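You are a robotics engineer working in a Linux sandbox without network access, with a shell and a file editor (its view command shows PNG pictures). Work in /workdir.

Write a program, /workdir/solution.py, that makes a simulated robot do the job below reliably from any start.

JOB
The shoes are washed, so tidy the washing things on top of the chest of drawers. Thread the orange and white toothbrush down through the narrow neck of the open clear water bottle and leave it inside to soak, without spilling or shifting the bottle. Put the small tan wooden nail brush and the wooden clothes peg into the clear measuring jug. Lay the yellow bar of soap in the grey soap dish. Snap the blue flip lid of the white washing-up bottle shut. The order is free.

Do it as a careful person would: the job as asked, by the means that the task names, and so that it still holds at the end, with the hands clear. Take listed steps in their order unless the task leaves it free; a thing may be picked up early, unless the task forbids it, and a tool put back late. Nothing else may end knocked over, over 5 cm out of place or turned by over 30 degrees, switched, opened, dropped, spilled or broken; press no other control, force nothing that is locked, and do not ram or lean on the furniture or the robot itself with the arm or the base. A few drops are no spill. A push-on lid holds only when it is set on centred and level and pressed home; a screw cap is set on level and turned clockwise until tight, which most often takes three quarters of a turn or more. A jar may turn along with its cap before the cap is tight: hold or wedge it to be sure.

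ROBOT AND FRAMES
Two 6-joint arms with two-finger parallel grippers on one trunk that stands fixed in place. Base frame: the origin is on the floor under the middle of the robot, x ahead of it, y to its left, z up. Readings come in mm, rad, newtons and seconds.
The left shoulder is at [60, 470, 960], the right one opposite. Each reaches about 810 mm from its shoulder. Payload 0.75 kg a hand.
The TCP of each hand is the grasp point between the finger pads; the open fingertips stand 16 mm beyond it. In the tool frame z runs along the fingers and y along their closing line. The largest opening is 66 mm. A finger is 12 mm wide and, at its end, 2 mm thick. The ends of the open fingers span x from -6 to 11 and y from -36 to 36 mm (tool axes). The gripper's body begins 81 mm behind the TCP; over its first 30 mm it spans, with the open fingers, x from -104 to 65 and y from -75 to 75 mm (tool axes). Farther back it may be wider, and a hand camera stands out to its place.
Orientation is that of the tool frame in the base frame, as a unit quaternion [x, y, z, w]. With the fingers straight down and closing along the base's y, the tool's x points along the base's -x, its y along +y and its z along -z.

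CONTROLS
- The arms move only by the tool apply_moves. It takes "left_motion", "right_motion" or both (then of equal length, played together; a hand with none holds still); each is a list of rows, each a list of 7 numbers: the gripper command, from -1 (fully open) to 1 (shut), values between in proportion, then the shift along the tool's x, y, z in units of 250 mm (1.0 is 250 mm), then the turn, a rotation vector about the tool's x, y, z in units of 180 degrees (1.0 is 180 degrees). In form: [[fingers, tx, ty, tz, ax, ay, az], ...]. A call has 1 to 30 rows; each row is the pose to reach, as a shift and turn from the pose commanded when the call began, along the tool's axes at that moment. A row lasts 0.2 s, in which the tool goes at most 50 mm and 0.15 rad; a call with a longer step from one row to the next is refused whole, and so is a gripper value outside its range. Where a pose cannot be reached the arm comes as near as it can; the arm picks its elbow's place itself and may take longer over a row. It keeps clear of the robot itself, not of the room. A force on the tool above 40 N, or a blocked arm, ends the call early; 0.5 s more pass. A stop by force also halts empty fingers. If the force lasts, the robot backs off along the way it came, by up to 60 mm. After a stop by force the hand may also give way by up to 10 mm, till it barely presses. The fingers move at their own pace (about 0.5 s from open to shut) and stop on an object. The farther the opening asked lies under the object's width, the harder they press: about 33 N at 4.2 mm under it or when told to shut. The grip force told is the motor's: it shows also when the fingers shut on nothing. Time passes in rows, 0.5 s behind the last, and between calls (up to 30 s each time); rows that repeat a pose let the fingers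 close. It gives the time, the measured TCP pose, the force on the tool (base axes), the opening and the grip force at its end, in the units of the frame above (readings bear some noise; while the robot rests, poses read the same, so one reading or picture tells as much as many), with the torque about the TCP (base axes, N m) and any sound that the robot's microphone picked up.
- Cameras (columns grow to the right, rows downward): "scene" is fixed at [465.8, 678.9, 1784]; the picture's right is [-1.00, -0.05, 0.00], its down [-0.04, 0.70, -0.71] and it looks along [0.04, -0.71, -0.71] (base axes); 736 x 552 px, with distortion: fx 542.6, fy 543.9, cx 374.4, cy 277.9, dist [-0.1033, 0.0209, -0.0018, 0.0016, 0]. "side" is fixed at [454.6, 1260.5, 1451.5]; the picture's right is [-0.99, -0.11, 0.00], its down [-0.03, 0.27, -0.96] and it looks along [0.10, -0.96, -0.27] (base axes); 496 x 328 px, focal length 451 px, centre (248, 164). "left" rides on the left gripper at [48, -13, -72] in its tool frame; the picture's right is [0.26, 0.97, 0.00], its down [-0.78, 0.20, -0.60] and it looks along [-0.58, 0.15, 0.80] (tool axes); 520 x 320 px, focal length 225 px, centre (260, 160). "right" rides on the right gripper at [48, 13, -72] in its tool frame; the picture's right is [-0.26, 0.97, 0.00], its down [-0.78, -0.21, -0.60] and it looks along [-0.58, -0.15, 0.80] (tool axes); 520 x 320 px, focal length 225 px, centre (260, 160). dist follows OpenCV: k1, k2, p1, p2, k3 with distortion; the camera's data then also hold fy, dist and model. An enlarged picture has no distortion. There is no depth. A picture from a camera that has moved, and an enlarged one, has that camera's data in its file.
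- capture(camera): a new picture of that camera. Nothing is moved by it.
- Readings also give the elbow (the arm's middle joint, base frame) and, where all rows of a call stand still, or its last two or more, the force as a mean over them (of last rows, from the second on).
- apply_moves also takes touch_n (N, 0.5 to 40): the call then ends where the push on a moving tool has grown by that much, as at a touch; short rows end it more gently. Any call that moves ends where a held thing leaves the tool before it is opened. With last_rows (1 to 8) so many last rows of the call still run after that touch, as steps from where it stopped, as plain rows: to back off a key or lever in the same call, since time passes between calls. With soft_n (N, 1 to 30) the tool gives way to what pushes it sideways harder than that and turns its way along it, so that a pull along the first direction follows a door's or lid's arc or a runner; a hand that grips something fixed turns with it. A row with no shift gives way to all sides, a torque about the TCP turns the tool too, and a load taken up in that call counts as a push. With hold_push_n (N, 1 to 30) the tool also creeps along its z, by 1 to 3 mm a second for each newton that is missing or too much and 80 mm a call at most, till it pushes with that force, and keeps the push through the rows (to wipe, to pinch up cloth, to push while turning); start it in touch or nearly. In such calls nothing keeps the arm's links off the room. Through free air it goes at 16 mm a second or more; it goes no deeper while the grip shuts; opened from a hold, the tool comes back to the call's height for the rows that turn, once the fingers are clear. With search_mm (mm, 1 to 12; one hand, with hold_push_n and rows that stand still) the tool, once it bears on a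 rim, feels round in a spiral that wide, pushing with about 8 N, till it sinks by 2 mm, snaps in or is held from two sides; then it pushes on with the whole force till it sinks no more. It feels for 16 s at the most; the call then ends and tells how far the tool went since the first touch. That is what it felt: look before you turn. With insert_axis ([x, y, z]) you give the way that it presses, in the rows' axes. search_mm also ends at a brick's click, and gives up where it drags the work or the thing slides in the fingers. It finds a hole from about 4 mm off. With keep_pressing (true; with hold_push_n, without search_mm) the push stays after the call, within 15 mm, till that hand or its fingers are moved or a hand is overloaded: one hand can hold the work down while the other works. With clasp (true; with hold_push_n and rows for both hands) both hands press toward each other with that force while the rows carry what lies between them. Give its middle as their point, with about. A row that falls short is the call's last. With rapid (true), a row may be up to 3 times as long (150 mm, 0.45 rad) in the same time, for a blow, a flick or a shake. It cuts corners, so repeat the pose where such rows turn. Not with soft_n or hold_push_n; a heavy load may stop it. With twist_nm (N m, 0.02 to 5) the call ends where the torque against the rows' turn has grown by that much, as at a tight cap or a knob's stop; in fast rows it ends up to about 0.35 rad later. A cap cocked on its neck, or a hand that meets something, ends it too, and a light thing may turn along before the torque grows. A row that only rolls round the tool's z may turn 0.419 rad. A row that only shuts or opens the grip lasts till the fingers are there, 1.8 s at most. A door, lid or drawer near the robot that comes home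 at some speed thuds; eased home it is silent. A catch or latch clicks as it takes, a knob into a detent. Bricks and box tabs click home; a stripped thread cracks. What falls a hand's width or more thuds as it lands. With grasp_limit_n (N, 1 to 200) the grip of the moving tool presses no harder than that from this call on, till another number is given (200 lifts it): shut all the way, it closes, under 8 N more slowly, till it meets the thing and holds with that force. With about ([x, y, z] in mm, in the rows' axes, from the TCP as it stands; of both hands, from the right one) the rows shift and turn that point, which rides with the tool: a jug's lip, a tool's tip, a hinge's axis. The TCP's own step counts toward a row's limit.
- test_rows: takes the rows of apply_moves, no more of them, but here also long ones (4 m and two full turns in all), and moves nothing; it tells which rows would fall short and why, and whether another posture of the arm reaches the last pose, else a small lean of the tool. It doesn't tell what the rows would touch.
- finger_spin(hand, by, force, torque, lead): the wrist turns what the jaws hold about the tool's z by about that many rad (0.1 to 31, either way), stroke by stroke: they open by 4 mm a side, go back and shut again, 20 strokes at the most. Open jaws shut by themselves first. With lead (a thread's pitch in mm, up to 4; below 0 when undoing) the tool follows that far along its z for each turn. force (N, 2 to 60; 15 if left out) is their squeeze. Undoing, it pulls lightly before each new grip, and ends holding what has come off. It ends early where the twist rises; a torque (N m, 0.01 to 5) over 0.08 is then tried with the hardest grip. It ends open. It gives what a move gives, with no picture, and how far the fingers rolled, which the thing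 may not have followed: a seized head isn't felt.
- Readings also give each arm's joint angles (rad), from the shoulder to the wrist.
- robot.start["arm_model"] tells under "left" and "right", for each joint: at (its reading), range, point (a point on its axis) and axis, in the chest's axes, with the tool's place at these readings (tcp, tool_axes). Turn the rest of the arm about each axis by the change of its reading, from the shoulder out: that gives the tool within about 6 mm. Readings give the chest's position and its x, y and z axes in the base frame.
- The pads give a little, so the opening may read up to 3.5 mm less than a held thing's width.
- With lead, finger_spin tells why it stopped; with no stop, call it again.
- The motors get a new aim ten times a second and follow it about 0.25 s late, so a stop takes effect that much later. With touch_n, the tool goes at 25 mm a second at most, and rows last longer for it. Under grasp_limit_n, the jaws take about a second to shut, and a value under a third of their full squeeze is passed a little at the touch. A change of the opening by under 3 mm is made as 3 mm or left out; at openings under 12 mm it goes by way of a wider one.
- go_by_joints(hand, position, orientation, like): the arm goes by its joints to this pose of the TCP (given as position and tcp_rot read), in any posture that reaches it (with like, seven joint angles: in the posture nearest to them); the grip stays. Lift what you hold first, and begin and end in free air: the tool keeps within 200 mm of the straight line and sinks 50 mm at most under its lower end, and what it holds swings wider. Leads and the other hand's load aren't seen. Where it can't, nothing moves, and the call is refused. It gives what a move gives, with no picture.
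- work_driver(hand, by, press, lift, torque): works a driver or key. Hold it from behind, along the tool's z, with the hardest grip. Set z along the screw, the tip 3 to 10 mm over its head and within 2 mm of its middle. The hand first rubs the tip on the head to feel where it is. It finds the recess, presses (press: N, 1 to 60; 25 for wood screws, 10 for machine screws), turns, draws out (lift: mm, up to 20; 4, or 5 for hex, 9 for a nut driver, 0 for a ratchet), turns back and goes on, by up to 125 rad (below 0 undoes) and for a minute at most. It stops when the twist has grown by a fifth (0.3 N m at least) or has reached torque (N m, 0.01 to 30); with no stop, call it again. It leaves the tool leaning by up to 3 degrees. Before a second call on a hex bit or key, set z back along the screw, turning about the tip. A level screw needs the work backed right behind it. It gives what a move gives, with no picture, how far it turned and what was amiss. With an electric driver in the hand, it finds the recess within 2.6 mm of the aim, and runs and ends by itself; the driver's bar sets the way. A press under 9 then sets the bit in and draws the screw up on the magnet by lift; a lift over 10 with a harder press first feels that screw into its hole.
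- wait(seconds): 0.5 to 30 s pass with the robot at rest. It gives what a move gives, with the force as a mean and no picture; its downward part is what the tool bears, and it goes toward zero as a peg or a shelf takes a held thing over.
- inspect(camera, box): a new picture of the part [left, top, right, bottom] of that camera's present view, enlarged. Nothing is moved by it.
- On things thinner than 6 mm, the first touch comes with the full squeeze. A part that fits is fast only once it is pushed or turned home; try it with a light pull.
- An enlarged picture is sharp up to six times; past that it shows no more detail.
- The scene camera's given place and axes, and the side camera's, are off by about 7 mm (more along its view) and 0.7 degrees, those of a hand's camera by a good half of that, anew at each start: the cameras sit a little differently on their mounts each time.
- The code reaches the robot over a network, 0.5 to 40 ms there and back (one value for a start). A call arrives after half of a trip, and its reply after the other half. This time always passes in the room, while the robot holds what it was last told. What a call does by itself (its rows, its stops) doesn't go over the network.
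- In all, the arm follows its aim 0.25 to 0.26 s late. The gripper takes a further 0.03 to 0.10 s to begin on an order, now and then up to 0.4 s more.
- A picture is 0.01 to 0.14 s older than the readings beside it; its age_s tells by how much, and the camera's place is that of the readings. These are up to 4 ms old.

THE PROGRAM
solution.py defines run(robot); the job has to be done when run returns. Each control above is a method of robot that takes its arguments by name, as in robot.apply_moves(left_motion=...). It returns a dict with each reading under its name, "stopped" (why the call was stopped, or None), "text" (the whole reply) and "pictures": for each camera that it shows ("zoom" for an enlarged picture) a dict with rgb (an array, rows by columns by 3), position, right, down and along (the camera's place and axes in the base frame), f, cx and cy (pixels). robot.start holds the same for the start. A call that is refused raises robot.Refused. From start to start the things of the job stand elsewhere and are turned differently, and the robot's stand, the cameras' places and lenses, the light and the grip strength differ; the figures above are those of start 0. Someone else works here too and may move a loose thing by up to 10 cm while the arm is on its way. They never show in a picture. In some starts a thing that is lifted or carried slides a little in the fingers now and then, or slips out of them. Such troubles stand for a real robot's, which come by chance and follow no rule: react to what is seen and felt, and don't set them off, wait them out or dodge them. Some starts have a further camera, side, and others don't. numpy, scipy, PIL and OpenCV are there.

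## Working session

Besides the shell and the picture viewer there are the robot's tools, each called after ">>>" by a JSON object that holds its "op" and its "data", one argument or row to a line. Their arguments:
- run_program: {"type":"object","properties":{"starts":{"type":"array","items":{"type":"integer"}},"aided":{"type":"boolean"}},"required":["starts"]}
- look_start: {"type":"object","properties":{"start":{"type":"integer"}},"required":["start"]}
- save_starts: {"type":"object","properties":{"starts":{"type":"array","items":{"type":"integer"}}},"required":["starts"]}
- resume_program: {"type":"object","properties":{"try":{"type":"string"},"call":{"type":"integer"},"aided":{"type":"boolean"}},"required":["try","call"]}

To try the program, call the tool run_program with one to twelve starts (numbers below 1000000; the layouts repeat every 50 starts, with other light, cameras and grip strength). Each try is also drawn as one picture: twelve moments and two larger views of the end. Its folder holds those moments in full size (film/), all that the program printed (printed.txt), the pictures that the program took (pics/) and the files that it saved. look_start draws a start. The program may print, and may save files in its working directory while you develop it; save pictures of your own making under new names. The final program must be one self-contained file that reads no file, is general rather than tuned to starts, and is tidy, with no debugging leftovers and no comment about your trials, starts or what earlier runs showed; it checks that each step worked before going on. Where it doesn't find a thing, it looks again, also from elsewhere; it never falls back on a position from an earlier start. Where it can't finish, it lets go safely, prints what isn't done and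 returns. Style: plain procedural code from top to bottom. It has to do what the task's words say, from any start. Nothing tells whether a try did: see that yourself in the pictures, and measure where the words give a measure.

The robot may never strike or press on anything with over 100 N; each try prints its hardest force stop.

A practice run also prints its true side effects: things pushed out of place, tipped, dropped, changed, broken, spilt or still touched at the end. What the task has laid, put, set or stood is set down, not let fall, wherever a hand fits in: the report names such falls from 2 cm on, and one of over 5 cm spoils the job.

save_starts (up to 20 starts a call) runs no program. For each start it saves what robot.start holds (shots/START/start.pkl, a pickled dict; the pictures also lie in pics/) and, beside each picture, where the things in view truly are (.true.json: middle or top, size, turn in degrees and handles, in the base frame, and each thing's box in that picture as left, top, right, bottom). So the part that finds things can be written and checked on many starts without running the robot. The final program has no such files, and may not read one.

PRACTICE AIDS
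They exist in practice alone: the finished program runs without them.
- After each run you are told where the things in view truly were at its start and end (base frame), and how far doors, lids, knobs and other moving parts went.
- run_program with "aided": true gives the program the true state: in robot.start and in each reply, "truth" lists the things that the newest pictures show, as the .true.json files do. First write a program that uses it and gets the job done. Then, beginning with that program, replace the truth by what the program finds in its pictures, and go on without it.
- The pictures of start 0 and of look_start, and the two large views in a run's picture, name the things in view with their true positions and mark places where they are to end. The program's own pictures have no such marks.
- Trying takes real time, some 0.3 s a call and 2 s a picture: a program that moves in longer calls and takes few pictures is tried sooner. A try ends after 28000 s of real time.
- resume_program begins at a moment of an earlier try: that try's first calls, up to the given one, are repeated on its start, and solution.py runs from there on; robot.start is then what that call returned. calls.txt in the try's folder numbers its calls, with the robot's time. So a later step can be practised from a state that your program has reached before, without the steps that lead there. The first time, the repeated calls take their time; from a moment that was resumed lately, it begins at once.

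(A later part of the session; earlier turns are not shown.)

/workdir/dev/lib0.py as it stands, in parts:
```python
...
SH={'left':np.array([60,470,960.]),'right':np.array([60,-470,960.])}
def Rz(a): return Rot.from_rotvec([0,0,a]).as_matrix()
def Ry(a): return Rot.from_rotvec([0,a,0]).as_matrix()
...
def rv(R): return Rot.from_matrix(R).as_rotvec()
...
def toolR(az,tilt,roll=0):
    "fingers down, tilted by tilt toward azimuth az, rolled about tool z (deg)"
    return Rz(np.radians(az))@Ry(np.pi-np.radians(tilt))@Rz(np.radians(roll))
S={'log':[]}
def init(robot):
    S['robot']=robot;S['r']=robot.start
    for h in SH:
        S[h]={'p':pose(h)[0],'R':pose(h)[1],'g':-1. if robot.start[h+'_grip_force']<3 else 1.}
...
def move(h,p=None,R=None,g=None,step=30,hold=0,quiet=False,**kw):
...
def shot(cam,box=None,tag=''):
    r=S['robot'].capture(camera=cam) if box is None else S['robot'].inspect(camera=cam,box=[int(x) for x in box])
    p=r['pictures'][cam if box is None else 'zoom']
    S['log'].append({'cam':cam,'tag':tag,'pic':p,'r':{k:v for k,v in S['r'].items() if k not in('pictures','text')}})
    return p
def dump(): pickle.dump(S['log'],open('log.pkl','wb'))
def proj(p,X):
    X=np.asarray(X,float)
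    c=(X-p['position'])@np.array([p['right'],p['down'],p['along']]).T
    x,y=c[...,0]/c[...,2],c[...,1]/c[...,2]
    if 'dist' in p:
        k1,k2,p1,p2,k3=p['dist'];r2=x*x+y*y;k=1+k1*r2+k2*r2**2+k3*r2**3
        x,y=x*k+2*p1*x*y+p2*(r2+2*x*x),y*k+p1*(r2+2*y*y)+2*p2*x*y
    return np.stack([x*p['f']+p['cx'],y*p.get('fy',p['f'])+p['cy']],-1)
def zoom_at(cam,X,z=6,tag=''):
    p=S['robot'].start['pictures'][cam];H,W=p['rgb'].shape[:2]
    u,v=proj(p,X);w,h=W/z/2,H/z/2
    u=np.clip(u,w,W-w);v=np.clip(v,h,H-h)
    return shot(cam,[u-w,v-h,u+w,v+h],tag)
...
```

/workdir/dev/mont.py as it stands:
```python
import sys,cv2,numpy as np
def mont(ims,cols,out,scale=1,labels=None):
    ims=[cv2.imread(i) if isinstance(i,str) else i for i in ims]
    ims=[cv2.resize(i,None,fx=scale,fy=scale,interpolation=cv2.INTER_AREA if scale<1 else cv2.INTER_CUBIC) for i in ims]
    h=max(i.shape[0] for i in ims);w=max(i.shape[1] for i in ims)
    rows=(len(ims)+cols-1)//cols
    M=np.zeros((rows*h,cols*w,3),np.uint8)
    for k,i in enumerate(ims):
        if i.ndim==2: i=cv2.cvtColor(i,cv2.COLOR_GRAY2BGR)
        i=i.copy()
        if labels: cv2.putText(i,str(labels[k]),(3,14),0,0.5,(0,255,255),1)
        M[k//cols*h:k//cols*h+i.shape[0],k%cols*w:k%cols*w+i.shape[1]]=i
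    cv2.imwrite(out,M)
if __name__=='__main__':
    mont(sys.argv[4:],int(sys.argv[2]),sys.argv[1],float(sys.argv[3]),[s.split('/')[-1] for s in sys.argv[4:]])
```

View /workdir/v/a.png

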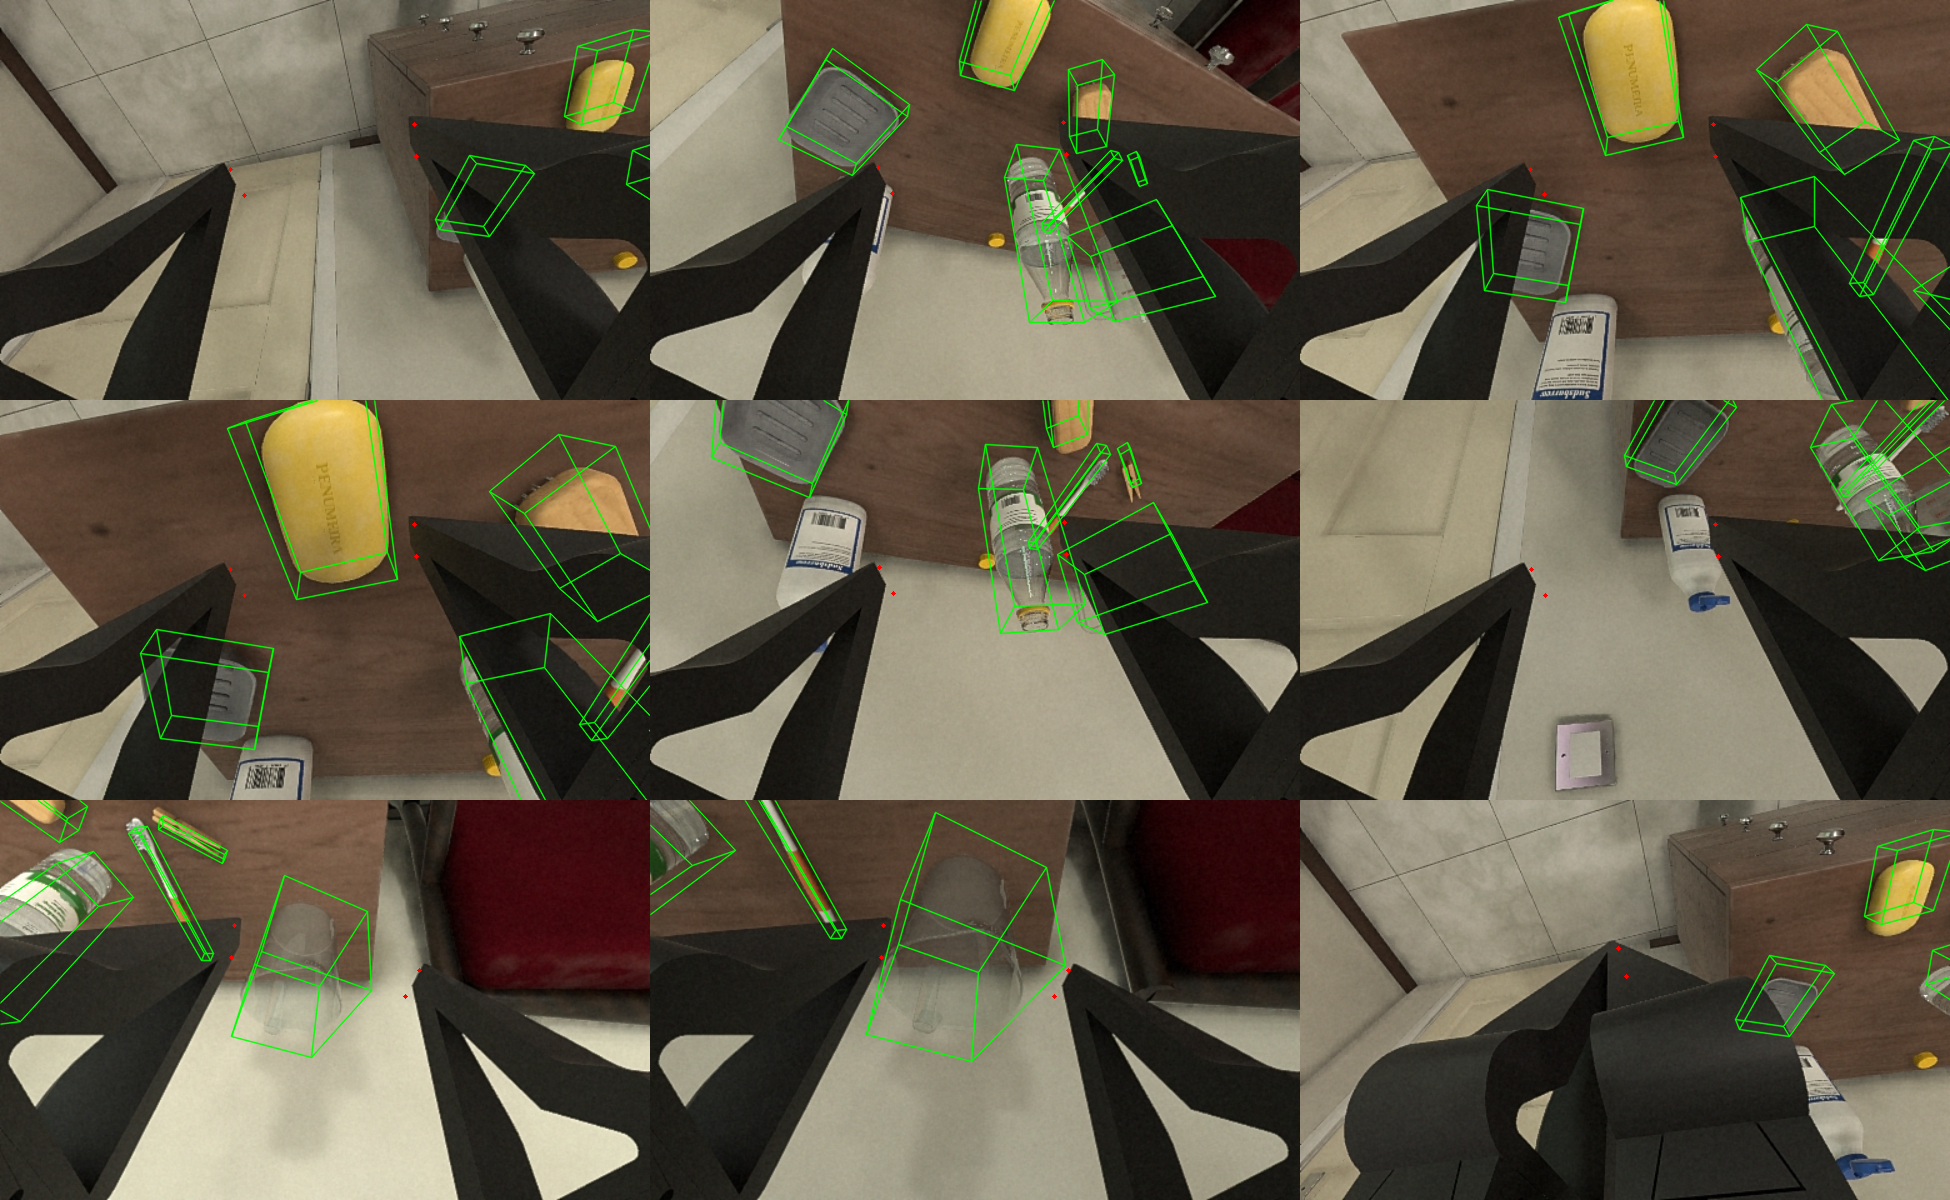

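```bash
cd /workdir; cat >> dev/lib0.py <<'E'
L1=np.hypot(300,59.55);A1=np.arctan2(59.55,300);L2=300.;L3=199.75
def fk(h,q):
    "q: 6 angles in right-arm sign convention"
    R=Rz(q[0]);p=SH[h]+R@Ry(q[1])@[59.55,0,300];R=R@Ry(q[1]+q[2]);p=p+R[:,2]*L2
    R=R@Rz(q[3])@Ry(q[4])@Rz(q[5]);return p+R[:,2]*L3,R
def ik(h,p,R):
    w=p-R[:,2]*L3-SH[h];q0=np.arctan2(w[1],w[0]);r=np.hypot(w[0],w[1]);d=np.linalg.norm(w)
    if d>L1+L2-1:return None
    a=np.arctan2(r,w[2]);u=a-np.arccos((L1**2+d*d-L2**2)/(2*L1*d));f=a+np.arccos((L2**2+d*d-L1**2)/(2*L2*d))
    M=(Rz(q0)@Ry(f)).T@R
    return np.array([q0,u-A1,f-u+A1,np.arctan2(M[1,2],M[0,2]),np.arccos(M[2,2]),np.arctan2(M[2,1],-M[2,0])])
def qread(h,r):
    q=np.array(r[h+'_joint angles'])[[0,1,3,4,5,6]]
    return q*([-1,1,1,-1,1,-1] if h=='left' else 1)
E
cat > dev/t2.py <<'E'
def run(robot):
    init(robot)
    rng=np.random.default_rng(int(robot.start['pictures']['scene']['f']*10))
    J=[]
    def mv(h,p,R,**kw):
        r=move(h,p,R,quiet=True,**kw);J.append((h,S[h]['p'],S[h]['R'],{k:v for k,v in r.items() if k.startswith(h) or k=='time_s'}))
    for h,s in(('right',-1),('left',1)):
        mv(h,[200,s*560,1100],toolR(s*33,0))
    sc=shot('scene')
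    for X in([450,-230,860],[650,-230,860],[450,0,860],[650,0,860],[450,230,860],[650,230,860]): zoom_at('scene',X,3,'tile')
    zoom_at('scene',[540,0,860],1.5,'all')
    for h,s in(('right',-1),('left',1)):
        mv(h,[300,s*400,1160],toolR(0,0))
        shot(h,[160,40,380,175],'fingers')
        n=0
        while n<14:
            low=n>=7
            p=np.array([rng.uniform(300,520),s*rng.uniform(0,330),rng.uniform(1140,1200)]) if not low else np.array([rng.uniform(300,350),s*rng.uniform(0,250),rng.uniform(950,1050)])
            az=np.degrees(np.arctan2(p[1]-SH[h][1],p[0]-60))
            R=toolR(az+rng.uniform(-30,30),rng.uniform(-5,25),rng.uniform(-50,50) if low else rng.uniform(-130,130))
            q=ik(h,p,R)
            if q is None or q[2]<0.6 or q[4]>2.1:continue
            if n==7: mv(h,[300,s*250,1160],toolR(-s*30,0))
            mv(h,p,R);shot(h,tag='cal');n+=1
            if n in(3,10):
                for k in range(12):
                    dq=rng.normal(size=6)*rng.choice([0.004,0.015])
                    mv(h,*fk(h,q+dq))
                    if k%4==3:shot(h,tag='cal')
                mv(h,None,None);mv(h,None,None,hold=10)
        mv(h,[300,s*400,1160],toolR(0,0))
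        mv(h,[200,s*560,1100],toolR(s*33,0))
    dump();pickle.dump(J,open('J.pkl','wb'))
E
cat dev/lib0.py dev/t2.py > solution.py
```

```text
(no output)
```

>>> {"op": "run_program", "data": {
  "starts": [0,1,2,3,10,47],
  "aided": true
}}

```text
start 0: the program ran to its end; ended at 131 s after 144 calls; force stops 0; side effects: none; picture: runs/006_start0/film.png
truly, at the start (base frame, mm): toothbrush middle [610.0, 69.0, 868.0], turned 180.0 degrees; water bottle middle [573.0, -35.0, 966.0], turned -170.0 degrees; clothes peg middle [531.0, 127.0, 865.0], turned -125.0 degrees; measuring jug middle [686.0, 234.0, 932.0], turned -29.0 degrees; nail brush middle [463.0, -23.0, 877.0], turned 36.0 degrees; washing up bottle flip lid middle [650.0, -250.0, 1074.0], turned to 150.0 degrees (shut 0.0, open 150.0); bar of soap middle [420.0, -153.0, 875.0], turned 3.0 degrees; soap dish middle [569.0, -287.0, 872.0], turned -25.0 degrees
truly, at the end (base frame, mm): toothbrush middle [610.0, 69.0, 868.0], turned 180.0 degrees; water bottle middle [573.0, -35.0, 966.0], turned -170.0 degrees; clothes peg middle [531.0, 127.0, 865.0], turned -125.0 degrees; measuring jug middle [686.0, 234.0, 932.0], turned -29.0 degrees; nail brush middle [463.0, -23.0, 877.0], turned 36.0 degrees; washing up bottle flip lid middle [650.0, -250.0, 1074.0], turned to 150.0 degrees (shut 0.0, open 150.0); bar of soap middle [420.0, -153.0, 875.0], turned 3.0 degrees; soap dish middle [569.0, -287.0, 872.0], turned -25.0 degrees; lid middle [750.0, 0.0, 866.0], turned 90.0 degrees
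truly, parts that move: washing up bottle flip lid turns from 0 (shut) to 150 (open) degrees: 150 at the start, 150 to 150 on the way, 150 at the end; light switch rocker turns from -7 (shut) to 7 (open) degrees: 7 at the start, 7 to 7 on the way, 7 at the end; top chest drawer slides from 0 (shut) to 313 (open) mm: 0 at the start, 0 to 0 on the way, 0 at the end

start 1: the program ran to its end; ended at 134 s after 144 calls; force stops 0; side effects: none; picture: runs/006_start1/film.png
truly, at the start (base frame, mm): toothbrush middle [564.0, -42.0, 868.0], turned -72.0 degrees; water bottle middle [587.0, -191.0, 966.0], turned 97.0 degrees; clothes peg middle [353.0, 102.0, 865.0], turned 173.0 degrees; measuring jug middle [610.0, 208.0, 932.0], turned -106.0 degrees; nail brush middle [439.0, 163.0, 877.0], turned 14.0 degrees; washing up bottle flip lid middle [600.0, -300.0, 1074.0], turned to 150.0 degrees (shut 0.0, open 150.0); bar of soap middle [420.0, -42.0, 875.0], turned -39.0 degrees; soap dish middle [416.0, -190.0, 872.0], turned -135.0 degrees; washing up bottle middle [640.0, -300.0, 963.0], turned 90.0 degrees; light switch rocker middle [736.0, -480.0, 1243.0], turned to 7.0 degrees (shut -7.0, open 7.0)
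truly, at the end (base frame, mm): toothbrush middle [564.0, -42.0, 868.0], turned -72.0 degrees; water bottle middle [587.0, -191.0, 966.0], turned 97.0 degrees; clothes peg middle [353.0, 102.0, 865.0], turned 173.0 degrees; measuring jug middle [610.0, 208.0, 932.0], turned -106.0 degrees; nail brush middle [439.0, 163.0, 877.0], turned 14.0 degrees; washing up bottle flip lid middle [600.0, -300.0, 1074.0], turned to 150.0 degrees (shut 0.0, open 150.0); bar of soap middle [420.0, -42.0, 875.0], turned -39.0 degrees; soap dish middle [416.0, -190.0, 872.0], turned -135.0 degrees; washing up bottle middle [640.0, -300.0, 963.0], turned 90.0 degrees; light switch rocker middle [736.0, -480.0, 1243.0], turned to 7.0 degrees (shut -7.0, open 7.0)
truly, parts that move: washing up bottle flip lid turns from 0 (shut) to 150 (open) degrees: 150 at the start, 150 to 150 on the way, 150 at the end; light switch rocker turns from -7 (shut) to 7 (open) degrees: 7 at the start, 7 to 7 on the way, 7 at the end; top chest drawer slides from 0 (shut) to 313 (open) mm: 0 at the start, 0 to 0 on the way, 0 at the end; second chest drawer slides from 0 (shut) to 313 (open) mm: 0 at the start, 0 to 0 on the way, 0 at the end

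start 2: the program ran to its end; ended at 121 s after 144 calls; force stops 0; side effects: none; picture: runs/006_start2/film.png
truly, at the start (base frame, mm): toothbrush middle [464.0, 37.0, 868.0], turned 52.0 degrees; water bottle middle [620.0, -137.0, 966.0], turned -15.0 degrees; clothes peg middle [483.0, 230.0, 865.0], turned 77.0 degrees; measuring jug middle [663.0, 145.0, 932.0], turned -52.0 degrees; nail brush middle [341.0, 140.0, 877.0], turned -84.0 degrees; washing up bottle flip lid middle [600.0, -250.0, 1074.0], turned to 150.0 degrees (shut 0.0, open 150.0); bar of soap middle [346.0, 0.0, 875.0], turned 99.0 degrees; soap dish middle [395.0, -301.0, 872.0], turned 6.0 degrees; light switch rocker middle [736.0, -430.0, 1243.0], turned to 7.0 degrees (shut -7.0, open 7.0)
truly, at the end (base frame, mm): toothbrush middle [466.0, -65.0, 868.0], turned 42.0 degrees; water bottle middle [620.0, -137.0, 966.0], turned -15.0 degrees; clothes peg middle [483.0, 230.0, 865.0], turned 77.0 degrees; measuring jug middle [663.0, 145.0, 932.0], turned -52.0 degrees; nail brush middle [341.0, 140.0, 877.0], turned -84.0 degrees; washing up bottle flip lid middle [600.0, -250.0, 1074.0], turned to 150.0 degrees (shut 0.0, open 150.0); bar of soap middle [346.0, 0.0, 875.0], turned 99.0 degrees; soap dish middle [395.0, -301.0, 872.0], turned 6.0 degrees; lid middle [700.0, 0.0, 866.0], turned 90.0 degrees
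truly, parts that move: washing up bottle flip lid turns from 0 (shut) to 150 (open) degrees: 150 at the start, 150 to 150 on the way, 150 at the end; light switch rocker turns from -7 (shut) to 7 (open) degrees: 7 at the start, 7 to 7 on the way, 7 at the end; top chest drawer slides from 0 (shut) to 313 (open) mm: 0 at the start, 0 to 0 on the way, 0 at the end; second chest drawer slides from 0 (shut) to 313 (open) mm: 0 at the start, 0 to 0 on the way, 0 at the end

start 3: the program ran to its end; ended at 148 s after 144 calls; force stops 0; side effects: none; picture: runs/006_start3/film.png
truly, at the start (base frame, mm): toothbrush middle [452.0, 22.0, 868.0], turned 11.0 degrees; water bottle middle [611.0, -62.0, 966.0], turned -41.0 degrees; clothes peg middle [358.0, 243.0, 865.0], turned -19.0 degrees; measuring jug middle [613.0, 196.0, 932.0], turned 83.0 degrees; nail brush middle [461.0, 112.0, 877.0], turned 25.0 degrees; washing up bottle flip lid middle [600.0, -200.0, 1074.0], turned to 150.0 degrees (shut 0.0, open 150.0); bar of soap middle [423.0, -59.0, 875.0], turned 3.0 degrees; soap dish middle [421.0, -190.0, 872.0], turned -93.0 degrees
truly, at the end (base frame, mm): toothbrush middle [452.0, 22.0, 868.0], turned 11.0 degrees; water bottle middle [611.0, -62.0, 966.0], turned -41.0 degrees; clothes peg middle [358.0, 243.0, 865.0], turned -19.0 degrees; measuring jug middle [613.0, 196.0, 932.0], turned 83.0 degrees; nail brush middle [461.0, 112.0, 877.0], turned 25.0 degrees; washing up bottle flip lid middle [600.0, -200.0, 1074.0], turned to 150.0 degrees (shut 0.0, open 150.0); bar of soap middle [423.0, -59.0, 875.0], turned 3.0 degrees; soap dish middle [421.0, -190.0, 872.0], turned -93.0 degrees
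truly, parts that move: washing up bottle flip lid turns from 0 (shut) to 150 (open) degrees: 150 at the start, 150 to 150 on the way, 150 at the end; light switch rocker turns from -7 (shut) to 7 (open) degrees: 7 at the start, 7 to 7 on the way, 7 at the end; top chest drawer slides from 0 (shut) to 313 (open) mm: 0 at the start, 0 to 0 on the way, 0 at the end; second chest drawer slides from 0 (shut) to 313 (open) mm: 0 at the start, 0 to 0 on the way, 0 at the end

start 10: the program ran to its end; ended at 145 s after 144 calls; force stops 0; side effects: none; picture: runs/006_start10/film.png
truly, at the start (base frame, mm): toothbrush middle [488.0, -25.0, 868.0], turned 81.0 degrees; water bottle middle [637.0, -140.0, 966.0], turned 72.0 degrees; clothes peg middle [497.0, 159.0, 865.0], turned -25.0 degrees; measuring jug middle [674.0, 118.0, 932.0], turned -69.0 degrees; nail brush middle [393.0, 25.0, 877.0], turned -33.0 degrees; washing up bottle flip lid middle [600.0, -300.0, 1074.0], turned to 150.0 degrees (shut 0.0, open 150.0); bar of soap middle [412.0, -140.0, 875.0], turned 97.0 degrees; soap dish middle [422.0, -294.0, 872.0], turned 169.0 degrees; washing up bottle middle [640.0, -300.0, 963.0], turned 90.0 degrees; light switch rocker middle [736.0, -480.0, 1243.0], turned to 7.0 degrees (shut -7.0, open 7.0)
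truly, at the end (base frame, mm): toothbrush middle [488.0, -25.0, 868.0], turned 81.0 degrees; water bottle middle [637.0, -140.0, 966.0], turned 72.0 degrees; clothes peg middle [497.0, 159.0, 865.0], turned -25.0 degrees; measuring jug middle [674.0, 118.0, 932.0], turned -69.0 degrees; nail brush middle [393.0, 25.0, 877.0], turned -33.0 degrees; washing up bottle flip lid middle [600.0, -300.0, 1074.0], turned to 150.0 degrees (shut 0.0, open 150.0); bar of soap middle [412.0, -140.0, 875.0], turned 97.0 degrees; soap dish middle [422.0, -294.0, 872.0], turned 169.0 degrees
truly, parts that move: washing up bottle flip lid turns from 0 (shut) to 150 (open) degrees: 150 at the start, 150 to 150 on the way, 150 at the end; light switch rocker turns from -7 (shut) to 7 (open) degrees: 7 at the start, 7 to 7 on the way, 7 at the end; top chest drawer slides from 0 (shut) to 313 (open) mm: 0 at the start, 0 to 0 on the way, 0 at the end; second chest drawer slides from 0 (shut) to 313 (open) mm: 0 at the start, 0 to 0 on the way, 0 at the end

start 47: the program ran to its end; ended at 137 s after 144 calls; force stops 0; side effects: jug was pushed out of place; picture: runs/006_start47/film.png
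truly, at the start (base frame, mm): toothbrush middle [385.0, -96.0, 868.0], turned -7.0 degrees; water bottle middle [631.0, -195.0, 966.0], turned -1.0 degrees; clothes peg middle [462.0, 209.0, 865.0], turned -119.0 degrees; measuring jug middle [587.0, 188.0, 932.0], turned 72.0 degrees; nail brush middle [345.0, 147.0, 877.0], turned 78.0 degrees; washing up bottle flip lid middle [600.0, -300.0, 1074.0], turned to 150.0 degrees (shut 0.0, open 150.0); bar of soap middle [489.0, -171.0, 875.0], turned -22.0 degrees; soap dish middle [467.0, -312.0, 872.0], turned -177.0 degrees; washing up bottle middle [640.0, -300.0, 963.0], turned 90.0 degrees; light switch rocker middle [736.0, -480.0, 1243.0], turned to 7.0 degrees (shut -7.0, open 7.0)
truly, at the end (base frame, mm): toothbrush middle [385.0, -96.0, 868.0], turned -7.0 degrees; water bottle middle [631.0, -195.0, 966.0], turned -1.0 degrees; clothes peg middle [462.0, 209.0, 865.0], turned -119.0 degrees; measuring jug middle [657.0, 196.0, 932.0], turned 73.0 degrees; nail brush middle [345.0, 147.0, 877.0], turned 78.0 degrees; washing up bottle flip lid middle [600.0, -300.0, 1074.0], turned to 150.0 degrees (shut 0.0, open 150.0); bar of soap middle [489.0, -171.0, 875.0], turned -22.0 degrees; soap dish middle [467.0, -312.0, 872.0], turned -177.0 degrees
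truly, parts that move: washing up bottle flip lid turns from 0 (shut) to 150 (open) degrees: 150 at the start, 150 to 150 on the way, 150 at the end; light switch rocker turns from -7 (shut) to 7 (open) degrees: 7 at the start, 7 to 7 on the way, 7 at the end; top chest drawer slides from 0 (shut) to 313 (open) mm: 0 at the start, 0 to 0 on the way, 0 at the end; second chest drawer slides from 0 (shut) to 313 (open) mm: 0 at the start, 0 to 0 on the way, 0 at the end
```

```bash
cd /workdir; cat > dev/fr.py <<'E'
import sys;sys.path.insert(0,'dev')
from lib0 import *
np.set_printoptions(precision=1,suppress=True,linewidth=200)
for st in [0,1,2,3,10,47]:
    J=pickle.load(open(f'runs/006_start{st}/J.pkl','rb'))
    for h in SH:
        Q=np.array([qread(h,r) for hh,p,R,r in J if hh==h]);C=np.array([ik(h,p,R) for hh,p,R,r in J if hh==h])
        P=np.array([r[h+'_position'] for hh,p,R,r in J if hh==h])
        F=np.array([fk(h,q)[0] for q in Q])
        E=(Q-C)*1000;D=np.diff(Q,axis=0,prepend=Q[:1])*1000
        o=''
        for j in range(6):
            a=E[(D[:,j]>3),j];b=E[(D[:,j]<-3),j]
            o+=f' | {np.median(a):5.1f}({a.std():3.1f}) {np.median(b):5.1f}({b.std():3.1f})'
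        print(st,h[0],o,(P-F).mean(0),(P-F).std(0))
        if st==0 and h=='right':
            DC=np.diff(C,axis=0,prepend=C[:1])*1000
            for k in range(len(Q)): print(' '.join(f'{DC[k,j]:5.0f}:{E[k,j]:5.1f}' for j in range(6)),Q[k,1])
E
python3 dev/fr.py
```

```text
0 l  |  56.3(215.8)  -4.3(181.7) | 164.5(311.3)   1.1(197.5) | -16.8(506.8) -16.2(398.0) |  10.3(185.2) 109.5(181.2) |   6.2(182.0)   4.9(233.2) | 2045.5(1266.2) 2041.3(1042.4) [-0. -0.  0.] [0.2 0.3 0.3]
0 r  |  -0.5(2.8)   4.1(4.2) |  -5.2(6.0)  24.8(7.0) |  -4.0(9.0)  13.2(7.6) | -13.5(5.5)  -8.6(3.1) |  -4.3(6.1)   4.5(4.4) |  -3.4(3.5)   4.3(4.6) [-0.   0.   0.1] [0.2 0.3 0.3]
    0:  6.3     0: 10.8     0: -9.8     0:  3.0     0:  9.4     0:  0.4 -0.614
  855: -4.8   317: -9.7  -435: 19.0    -0:  0.0   118:-12.9   279:  2.2 -0.318
   66:  4.1   349: -9.8  -432: 18.1   114: -9.3  -181: -3.1 -1422:  7.3 0.031
   52: -1.4    76: -8.5  -118: 13.9  -189:  0.1   -48:  7.1   233: -3.0 0.108
  166:  3.3  -137: 30.1   159:-13.1   106:-14.0   407: -4.3  -155:  2.1 0.01
  -41: 11.3     0: 27.1    -7: -1.6    12:-12.9    -2: -2.6    11: -4.4 0.007
   37:  1.1   -10: 27.3     5: -7.3   -22: -5.2   -42:  8.0   -23:  4.2 -0.003
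   13:  6.1    20:  7.3    13:-12.7    21:-15.8    63: -5.5    13:  2.8 -0.003
  -16: 10.6   -13: 20.2    -4: -8.9   -12:-10.7   -14: 10.2     1:  1.3 -0.003
    4:  6.3    13:  6.8     4:-10.5    18:-14.4     1:  4.5     5:  0.9 -0.003
   -2:  5.9    -9: 16.1   -20:  9.4     3:-12.9   -11:  4.2     4: -3.2 -0.003
   20: -3.7     4: 11.8     2:  4.9   -11: -6.2    -8:  3.1     6: -2.6 -0.003
  -15:  5.8    -7: 19.2     5:  0.3   -14: -6.2    16: -6.2   -19:  4.6 -0.003
   -5:  1.9    12:  7.3     3: -0.6    10: -8.8    -5:  0.4    -2:  4.0 -0.003
   17:  2.8    18:-10.3     8:  2.7   -16: -9.5    -7: -1.1     0:  1.5 -0.003
   -9:  7.8   -32: 21.9    -9: 11.5    14:-12.0     9: -3.4     7:  1.5 -0.003
    2:  4.9    27: -4.8    23:  2.8    -9: -9.8     7:-10.9     1:  0.9 -0.003
    0:  4.9     0: -4.8     0:  5.8     0: -9.8     0:-10.9     0:  0.9 -0.003
    0:  4.9     0: -4.8     0:  7.8     0: -9.8     0:-10.9     0:  0.9 -0.003
  208:  0.7   167: -5.2   -91: 13.2    61: -2.5  -619:  6.3  2288: -5.7 0.164
   73: -1.5  -428: 21.9   529:-10.3  -204: -3.0  -106:  8.1   332: -8.1 -0.237
  -22: 10.5   646:  6.1 -1017: -8.4   104:-17.5   435: 11.8   581: -6.1 0.393
 -414:  5.2  -171: 27.3   372:  3.5    27: -4.1   172: -8.0 -1287:  1.0 0.243
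  323:  2.1  -275: 24.5   322: -5.0   -11: -9.0   -67:  1.9  -641:  4.7 -0.035
  125: -0.6   123: -7.8   317: -3.1   200:-17.8  -707:  2.3 -1174:  7.6 0.056
   -6:  5.3  -211: 24.8   256: -6.3  -287: -6.9   -96:  5.7   562: -0.2 -0.122
  179: -0.1   706:  3.3  -921:  7.5    87:-17.0   564:  2.5  1145: -5.7 0.562
   -3:  3.3     3:  3.7    -1:  2.4    -4:-11.7     2: -1.3     4: -4.2 0.565
  -16:  5.2   -29: 32.4    15:-10.7   -20: -8.8    -7:  5.4    26: -2.4 0.565
   16:  0.5    31:  7.2    -9: -2.0    31:-16.6     4:  3.2   -24:  4.4 0.571
  -14:  3.1   -15: 23.5    -5:  2.6   -14: -8.6    21: -3.1    -3:  2.9 0.572
    7: -0.3    56: -0.5    -7:  6.3    -2:-13.6   -58: 13.0   -14:  7.7 0.604
   -3:  2.3   -52: 35.4     7: 14.4     4:-13.5    33:-16.3     7: -1.6 0.588
   21: -1.6     2: 30.0     8: 15.7    17:-14.4   -42: -0.7    36: -5.1 0.585
  -13:  2.1    15: 15.3     7: 10.4   -21: -9.0    47: -4.8   -44:  5.3 0.585
   14: -2.5     7:  8.6     4:  6.8     6:-12.2    -5: -2.8     5: -2.2 0.585
  -19:  2.1   -36: 42.6   -33: 21.2    18:-16.8    31: -7.8   -20:  3.7 0.583
   23: -3.3    17: 20.1    34:  8.0     2:-15.4   -24: -5.1    30:-10.5 0.578
  -11:  2.0    -4: 23.8   -18: 13.2   -25: -6.6   -14:  4.3    38: -3.4 0.578
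    0:  2.0     0: 23.8     0: 13.2     0: -7.6     0:  2.3     0: -1.4 0.578
    0:  2.0     0: 21.8     0: 12.2     0: -7.6     0:  0.3     0: -1.4 0.576
   14: -1.3   157: -1.0  -261: 14.5     9:-13.9   114: -2.2  -648:  2.4 0.71
 -402:  2.3  -893: 22.6  1371: -7.8   151:-13.2  -912:  8.9    -9: -2.1 -0.159
  336: -3.8   766: -6.5 -1076: 14.4  -144:-10.2   738: -3.9   145: -1.6 0.578
 -109:  0.4  -421: 41.0   695: -9.8   -32: -6.1  -503:  7.8   511: -6.1 0.204
 -599:  9.2  -471: 13.3  -132: 10.0    25: -3.0   810: -1.9  -507:  6.2 -0.295
 -855: -4.7  -317: 17.8   435:-12.8     0:  3.0  -118:  6.4  -279:-11.6 -0.607
1 l  |  -7.8(3.6)  -1.7(5.3) |  -1.7(4.8)  24.5(9.1) |  -5.9(6.3)   9.9(7.2) |   7.9(3.4)  12.9(5.2) |  -2.7(5.0)   7.8(4.8) |  -8.4(4.4)   2.0(4.6) [ 0.1 -0.   0.1] [0.3 0.2 0.3]
1 r  | -64.0(132.6) -189.6(192.8) | 327.6(296.6) 533.1(400.0) | -645.7(496.6) -565.4(455.5) |  33.9(117.8)  66.9(104.0) | 145.4(222.7)  69.6(251.5) | -391.7(1782.7) -387.9(1522.3) [-0.  0.  0.] [0.3 0.2 0.4]
2 l  | 505.3(330.8)   2.0(260.8) |  -2.1(510.1) -36.4(178.9) |  36.3(138.7)   0.8(674.1) |  15.2(121.4)   7.6(118.7) |  15.1(245.5)  31.8(191.7) | 2749.4(1825.6) 2531.7(1595.1) [0. 0. 0.] [0.2 0.3 0.3]
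2 r  | -71.1(639.8) -261.9(111.8) | 254.1(194.9)  38.7(174.4) | -16.7(287.7) -329.7(338.9) | 122.1(87.4)  33.9(74.2) |  64.8(192.4)   0.7(211.0) | 983.1(1598.3) 1220.7(1549.5) [ 0.1 -0.   0.1] [0.3 0.2 0.4]
3 l  |  -6.0(5.1)  -0.5(2.8) |   2.2(6.3)  23.8(14.2) |  -5.9(6.7)  -3.2(12.4) |   7.0(3.5)  11.2(5.5) |   3.8(7.1)   7.8(6.6) |  -7.2(5.2)   0.1(6.2) [ 0. -0.  0.] [0.2 0.3 0.3]
3 r  |   0.4(4.5)   6.6(3.7) |  -1.3(4.7)  32.1(9.7) |  -6.6(6.1)   8.4(7.5) | -11.5(4.8)  -8.5(3.1) |  -1.3(6.3)   9.8(5.7) |  -2.0(3.7)   4.4(5.7) [-0.  0. -0.] [0.3 0.3 0.3]
10 l  |  -6.3(3.5)  -1.6(1.7) |   0.6(4.8)  24.6(12.6) |  -6.8(4.9)   6.6(6.7) |   3.9(4.3)   9.3(4.7) |   0.1(4.4)   7.4(5.9) |  -6.3(3.1)   0.3(3.9) [ 0.  -0.  -0.1] [0.3 0.3 0.4]
10 r  | -190.5(564.8) -164.1(183.2) |  -4.8(132.6)  24.3(242.5) |  88.6(266.1)  54.2(212.8) | 140.3(215.8) 403.2(187.3) | -247.4(293.8) -252.1(216.3) | 1504.7(1802.9) 1818.7(1901.4) [-0. -0. -0.] [0.4 0.2 0.3]
47 l  |  74.9(135.3)  -2.4(520.6) | 153.0(227.7) 391.5(237.5) | -388.0(329.9)  -8.2(286.3) | 109.6(66.1)  13.0(73.4) |   1.5(143.6)  35.3(149.0) | -1301.9(700.1) -1421.6(1111.8) [0.  0.1 0. ] [0.2 0.2 0.3]
47 r  |  -1.5(3.0)   5.9(3.7) |  -2.2(6.1)  32.0(8.5) |  -8.2(7.5)   5.0(7.9) | -10.1(4.0)  -7.1(4.1) |  -1.2(4.3)   7.6(5.2) |  -3.2(5.8)   3.9(4.4) [ 0.1  0.  -0. ] [0.3 0.2 0.3]
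```

```bash
cd /workdir; cat > dev/t3.py <<'E'
def run(robot):
    init(robot)
    J=[];h='right'
    def mv(q,tag,n=1,hold=0):
        c=S[h];q0=ik(h,c['p'],c['R']);rows=[]
        for k in list(range(1,n+1))+[n]*hold:
            p,R=fk(h,q0+(q-q0)*k/n);rows.append([-1.,*(c['R'].T@(p-c['p'])/250),*(rv(c['R'].T@R)/np.pi)])
        r=robot.apply_moves(right_motion=[[float(x) for x in a] for a in rows]);S['r']=r;c['p'],c['R']=p,R
        J.append((tag,q.copy(),{k:v for k,v in r.items() if k.startswith(h) or k=='time_s'}))
    q=ik(h,np.array([480,-150,1160.]),toolR(30,55))
    mv(q,'go',15)
    for j in range(6):
        for rep in range(2):
            for s in [1]*14+[-1]*14:
                q=q.copy();q[j]+=s*0.005;mv(q,f'j{j}')
    for n in (2,4,10):
        for rep in range(5):
            for s in(1,-1):
                q=q+s*np.array([.06,.06,-.06,.06,.06,.06]);mv(q,f'n{n}',n)
    pickle.dump(J,open('J.pkl','wb'))
E
cat dev/lib0.py dev/t3.py > solution.py
```

```text
(no output)
```

>>> {"op": "run_program", "data": {
  "starts": [3],
  "aided": true
}}

```text
start 3: the program ran to its end; ended at 299 s after 367 calls; force stops 0; side effects: none; picture: runs/007_start3/film.png
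truly, at the start (base frame, mm): toothbrush middle [452.0, 22.0, 868.0], turned 11.0 degrees; water bottle middle [611.0, -62.0, 966.0], turned -41.0 degrees; clothes peg middle [358.0, 243.0, 865.0], turned -19.0 degrees; measuring jug middle [613.0, 196.0, 932.0], turned 83.0 degrees; nail brush middle [461.0, 112.0, 877.0], turned 25.0 degrees; washing up bottle flip lid middle [600.0, -200.0, 1074.0], turned to 150.0 degrees (shut 0.0, open 150.0); bar of soap middle [423.0, -59.0, 875.0], turned 3.0 degrees; soap dish middle [421.0, -190.0, 872.0], turned -93.0 degrees
truly, at the end (base frame, mm): toothbrush middle [452.0, 22.0, 868.0], turned 11.0 degrees; water bottle middle [611.0, -62.0, 966.0], turned -41.0 degrees; clothes peg middle [358.0, 243.0, 865.0], turned -19.0 degrees; measuring jug middle [613.0, 196.0, 932.0], turned 83.0 degrees; nail brush middle [461.0, 112.0, 877.0], turned 25.0 degrees; washing up bottle flip lid middle [600.0, -200.0, 1074.0], turned to 150.0 degrees (shut 0.0, open 150.0); bar of soap middle [423.0, -59.0, 875.0], turned 3.0 degrees; soap dish middle [421.0, -190.0, 872.0], turned -93.0 degrees; washing up bottle middle [640.0, -200.0, 963.0], turned 90.0 degrees; light switch rocker middle [736.0, -380.0, 1243.0], turned to 7.0 degrees (shut -7.0, open 7.0); lid middle [700.0, 50.0, 866.0], turned 90.0 degrees
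truly, parts that move: washing up bottle flip lid turns from 0 (shut) to 150 (open) degrees: 150 at the start, 150 to 150 on the way, 150 at the end; light switch rocker turns from -7 (shut) to 7 (open) degrees: 7 at the start, 7 to 7 on the way, 7 at the end; top chest drawer slides from 0 (shut) to 313 (open) mm: 0 at the start, 0 to 0 on the way, 0 at the end
```

```bash
cd /workdir; python3 -c "import matplotlib" ; cat > dev/plot.py <<'E'
import cv2,numpy as np
COL=[(200,0,0),(0,0,220),(0,150,0),(200,0,200),(0,160,200),(120,120,0),(0,0,0)]
def plot(curves,title='',w=500,h=300,dots=False):
    im=np.full((h,w,3),255,np.uint8)
    X=np.concatenate([c[0] for c in curves]);Y=np.concatenate([c[1] for c in curves])
    x0,x1,y0,y1=X.min(),X.max()+1e-9,Y.min(),Y.max()+1e-9
    f=lambda x,y:np.stack([45+(np.asarray(x)-x0)/(x1-x0)*(w-55),h-22-(np.asarray(y)-y0)/(y1-y0)*(h-42)],-1).astype(np.int32)
    for t in np.linspace(0,1,5):
        y=y0+t*(y1-y0);x=x0+t*(x1-x0)
        cv2.line(im,tuple(f(x0,y)),tuple(f(x1,y)),(220,)*3);cv2.putText(im,f'{y:.3g}',(0,f(x0,y)[1]+4),0,.4,0,1)
        cv2.line(im,tuple(f(x,y0)),tuple(f(x,y1)),(220,)*3);cv2.putText(im,f'{x:.4g}',(f(x,y0)[0]-20,h-6),0,.4,0,1)
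    for k,c in enumerate(curves):
        P=f(c[0],c[1])
        if not dots: cv2.polylines(im,[P],False,COL[k%7],1,cv2.LINE_AA)
        for p in P: cv2.circle(im,tuple(p),2,COL[k%7],-1)
    cv2.putText(im,title,(50,14),0,.5,0,1);return im
E
cat > dev/fr2.py <<'E'
import sys,glob;sys.path.insert(0,'dev')
from lib0 import *
from plot import *
from mont import mont
np.set_printoptions(precision=1,suppress=True,linewidth=200)
J=pickle.load(open(sorted(glob.glob('runs/*/J.pkl'))[-1],'rb'));h='right'
ims=[]
def qm(r): return ik(h,np.array(r[h+'_position']),Rot.from_quat(r[h+'_tcp_rot']).as_matrix())
for j in range(6):
    C=np.array([q for t,q,r in J if t==f'j{j}']);Q=np.array([qread(h,r) for t,q,r in J if t==f'j{j}'])
    ims.append(plot([(C[:28,j]*1000,(Q-C)[:28,j]*1000),(C[27:,j]*1000,(Q-C)[27:,j]*1000)],f'j{j}'))
C=np.array([q for t,q,r in J]);Q=np.array([qread(h,r) for t,q,r in J]);T=np.array([r['time_s'] for t,q,r in J])
for j in range(6): ims.append(plot([(np.arange(len(T)),(Q-C)[:,j]*1000)],f'j{j} all'))
mont(ims,3,'v/a.png')
for t,q,r in J:
    if t[0]=='n':print(t,(qread(h,r)-q)*1000,np.array(r[h+'_position'])-fk(h,q)[0])
E
python3 dev/fr2.py
```

```text
n2 [  0.1   3.    9.9 -12.9  -6.7  -1.8] [ 1.5 -0.4 -5.2]
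n2 [  2.1  35.  -15.1   2.1  16.3  -6.8] [  4.    4.8 -14.7]
n2 [-3.9 -2.  13.9 -8.9 -4.7 -5.8] [ 1.4 -3.2 -4.6]
n2 [ -2.9  41.  -18.1   9.1  15.3 -14.8] [  6.4   4.5 -15.1]
n2 [ -1.9   2.    1.9 -12.9   7.3  -3.8] [ 1.4 -2.1 -2.1]
n2 [  8.1  32.   -8.1 -11.9   9.3   5.2] [  2.9   6.  -14. ]
n2 [  3.1   3.    6.9 -12.9  -1.7   0.2] [-0.   0.1 -3.8]
n2 [ 8.1 32.  -6.1 -6.9  8.3  7.2] [  2.4   6.5 -14.9]
n2 [  2.1  -9.   25.9 -17.9 -11.7   5.2] [-1.  -2.9 -4.7]
n2 [ 9.1 27.  -1.1 -8.9  9.3  9.2] [  0.8   5.8 -14.4]
n4 [  2.1  -2.   11.9 -12.9  -1.7  -3.8] [-0.4 -1.8 -3.4]
n4 [ 6.1 32.  -4.1 -6.9  6.3  4.2] [  3.4   5.3 -15.4]
n4 [  2.1  -2.   15.9 -12.9  -4.7   1.2] [-0.3 -1.4 -5.2]
n4 [ 13.1  30.   -6.1 -15.9  11.3  16.2] [  1.6   6.8 -14.9]
n4 [ 0.1 -4.  11.9 -8.9 -1.7 -5.8] [-0.4 -1.9 -3. ]
n4 [  6.1  34.  -11.1  -4.9  11.3   0.2] [  3.6   6.1 -14.2]
n4 [ 0.1 -0.   6.9 -7.9  0.3 -6.8] [ 0.7 -1.5 -2.8]
n4 [ 4.1 32.  -2.1 -4.9  4.3  4.2] [  3.3   5.3 -16.6]
n4 [  3.1  -4.    9.9 -15.9   3.3   0.2] [-1.3 -1.9 -3.3]
n4 [ 11.1  35.  -11.1  -8.9  13.3   9.2] [  2.6   7.5 -15.2]
n10 [  2.1  -0.    9.9 -17.9  -2.7   7.2] [ 0.4 -1.4 -3.1]
n10 [ 8.1 34.  -9.1 -6.9 11.3  5.2] [  2.8   6.1 -15. ]
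n10 [  3.1  -0.    8.9 -14.9   0.3   3.2] [-0.6 -1.  -3.7]
n10 [ 11.1  32.   -2.1 -15.9   6.3  16.2] [  2.1   6.6 -15.9]
n10 [  0.1   2.    6.9 -10.9  -1.7   3.2] [ 0.8 -0.8 -3.3]
n10 [ 6.1 34.  -6.1 -6.9  9.3  0.2] [  3.2   5.3 -15.6]
n10 [  0.1   3.    2.9 -12.9   5.3   1.2] [ 0.9 -1.4 -3.5]
n10 [ 8.1 34.  -9.1 -3.9 15.3  0.2] [  2.7   5.9 -15. ]
n10 [ 0.1 -4.  11.9 -7.9  2.3 -1.8] [-0.8 -2.2 -3.7]
n10 [ 6.1 32.  -6.1 -4.9 13.3  2.2] [  3.    5.1 -15.8]Traceback (most recent call last):
  File "<string>", line 1, in <module>
    import matplotlib
ModuleNotFoundError: No module named 'matplotlib'
```

View /workdir/v/a.png

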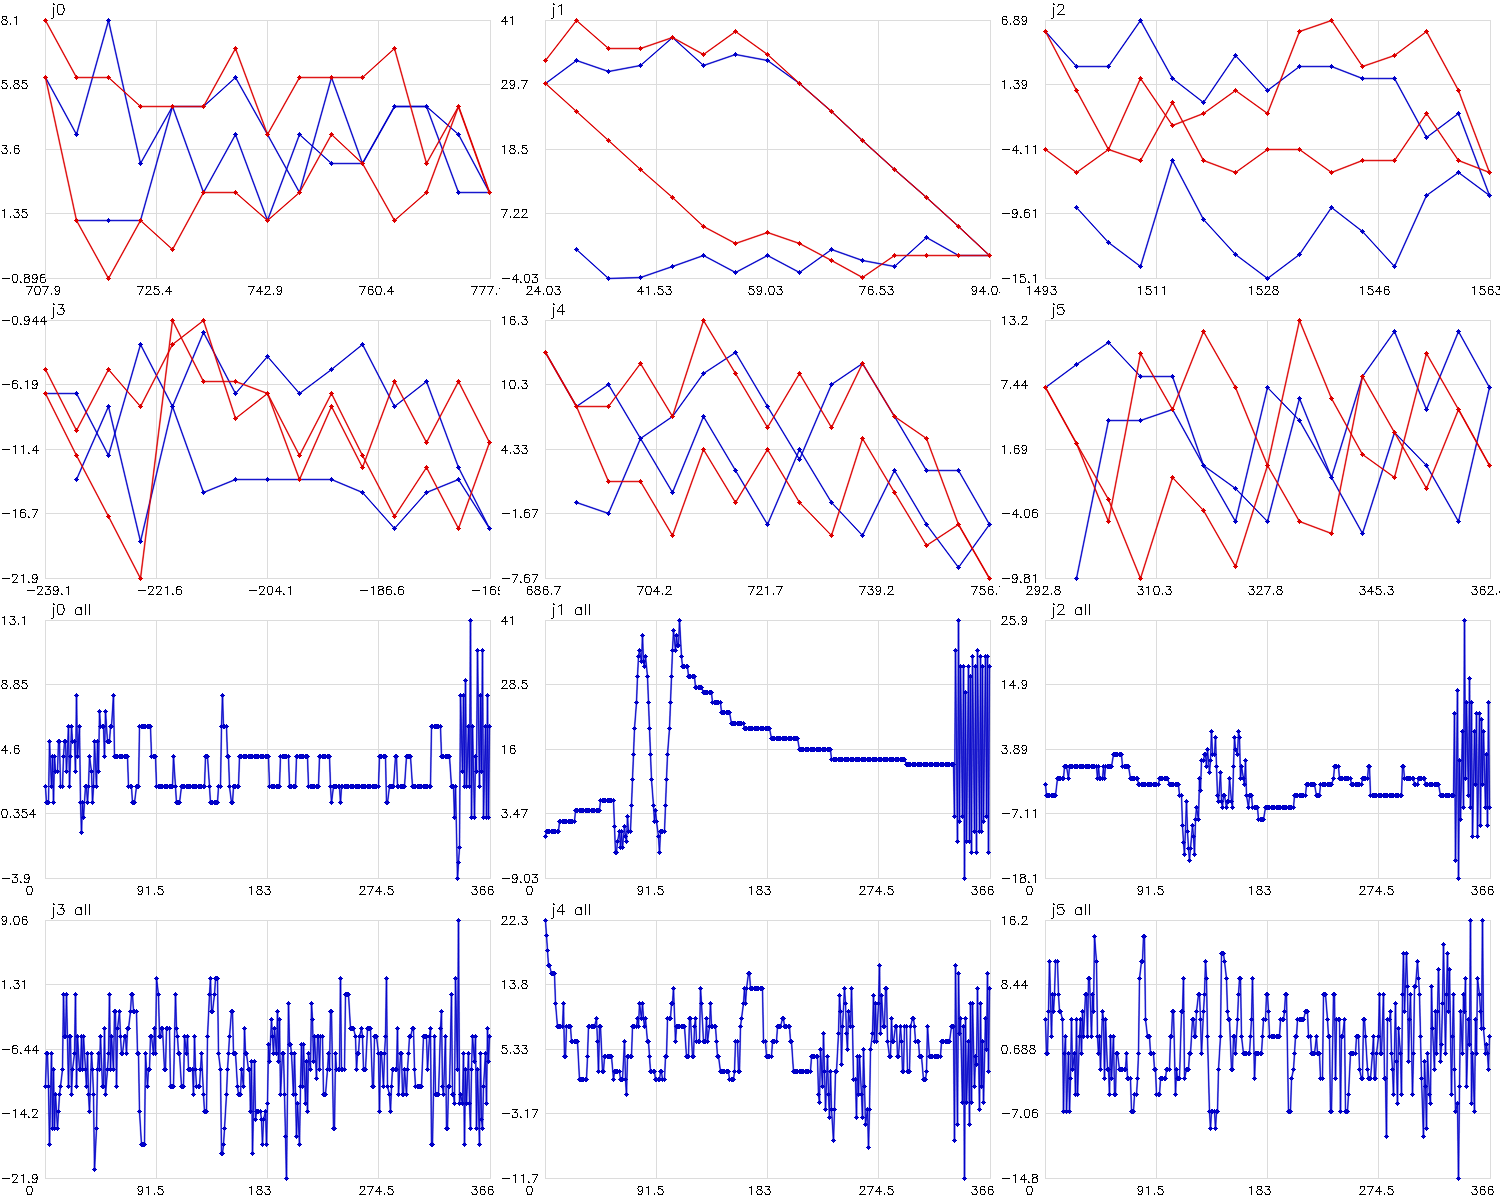

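```bash
cd /workdir; cat > dev/tex.py <<'E'
import sys,glob;sys.path.insert(0,'dev')
from lib0 import *
from mont import mont
xs=np.arange(800,280,-1.);ys=np.arange(520,-520,-1.)
G=np.stack(np.broadcast_arrays(xs[:,None],ys[None,:],860.),-1)
def rect(p):
    U=proj(p,G).astype(np.float32);U[(G-p['position'])@p['along']<10]=-1
    return cv2.remap(p['rgb'],U[...,0],U[...,1],cv2.INTER_LINEAR)
def hp(im):
    g=np.log(im.astype(np.float32).mean(2)+3)
    d=cv2.GaussianBlur(g,(0,0),1.2)-cv2.GaussianBlur(g,(0,0),7)
    return np.clip(128+d*1500,0,255).astype(np.uint8)
L=pickle.load(open(sys.argv[1]+'/log.pkl','rb'))
M=None
for e in L:
    if e['tag']=='tile':
        r=rect(e['pic']);m=cv2.erode((r.sum(2)>0).astype(np.uint8),np.ones((3,3)))>0
        M=r if M is None else np.where(m[...,None],r,M)
C=[e for e in L if e['tag']=='cal']
a=rect(C[int(sys.argv[2])]['pic']);b=rect(C[int(sys.argv[3])]['pic'])
mont([M[...,::-1],hp(M),a[...,::-1],hp(a),b[...,::-1],hp(b)],2,'v/a.png',0.92)
E
python3 dev/tex.py runs/006_start3 2 11
```

```text
(no output)
```

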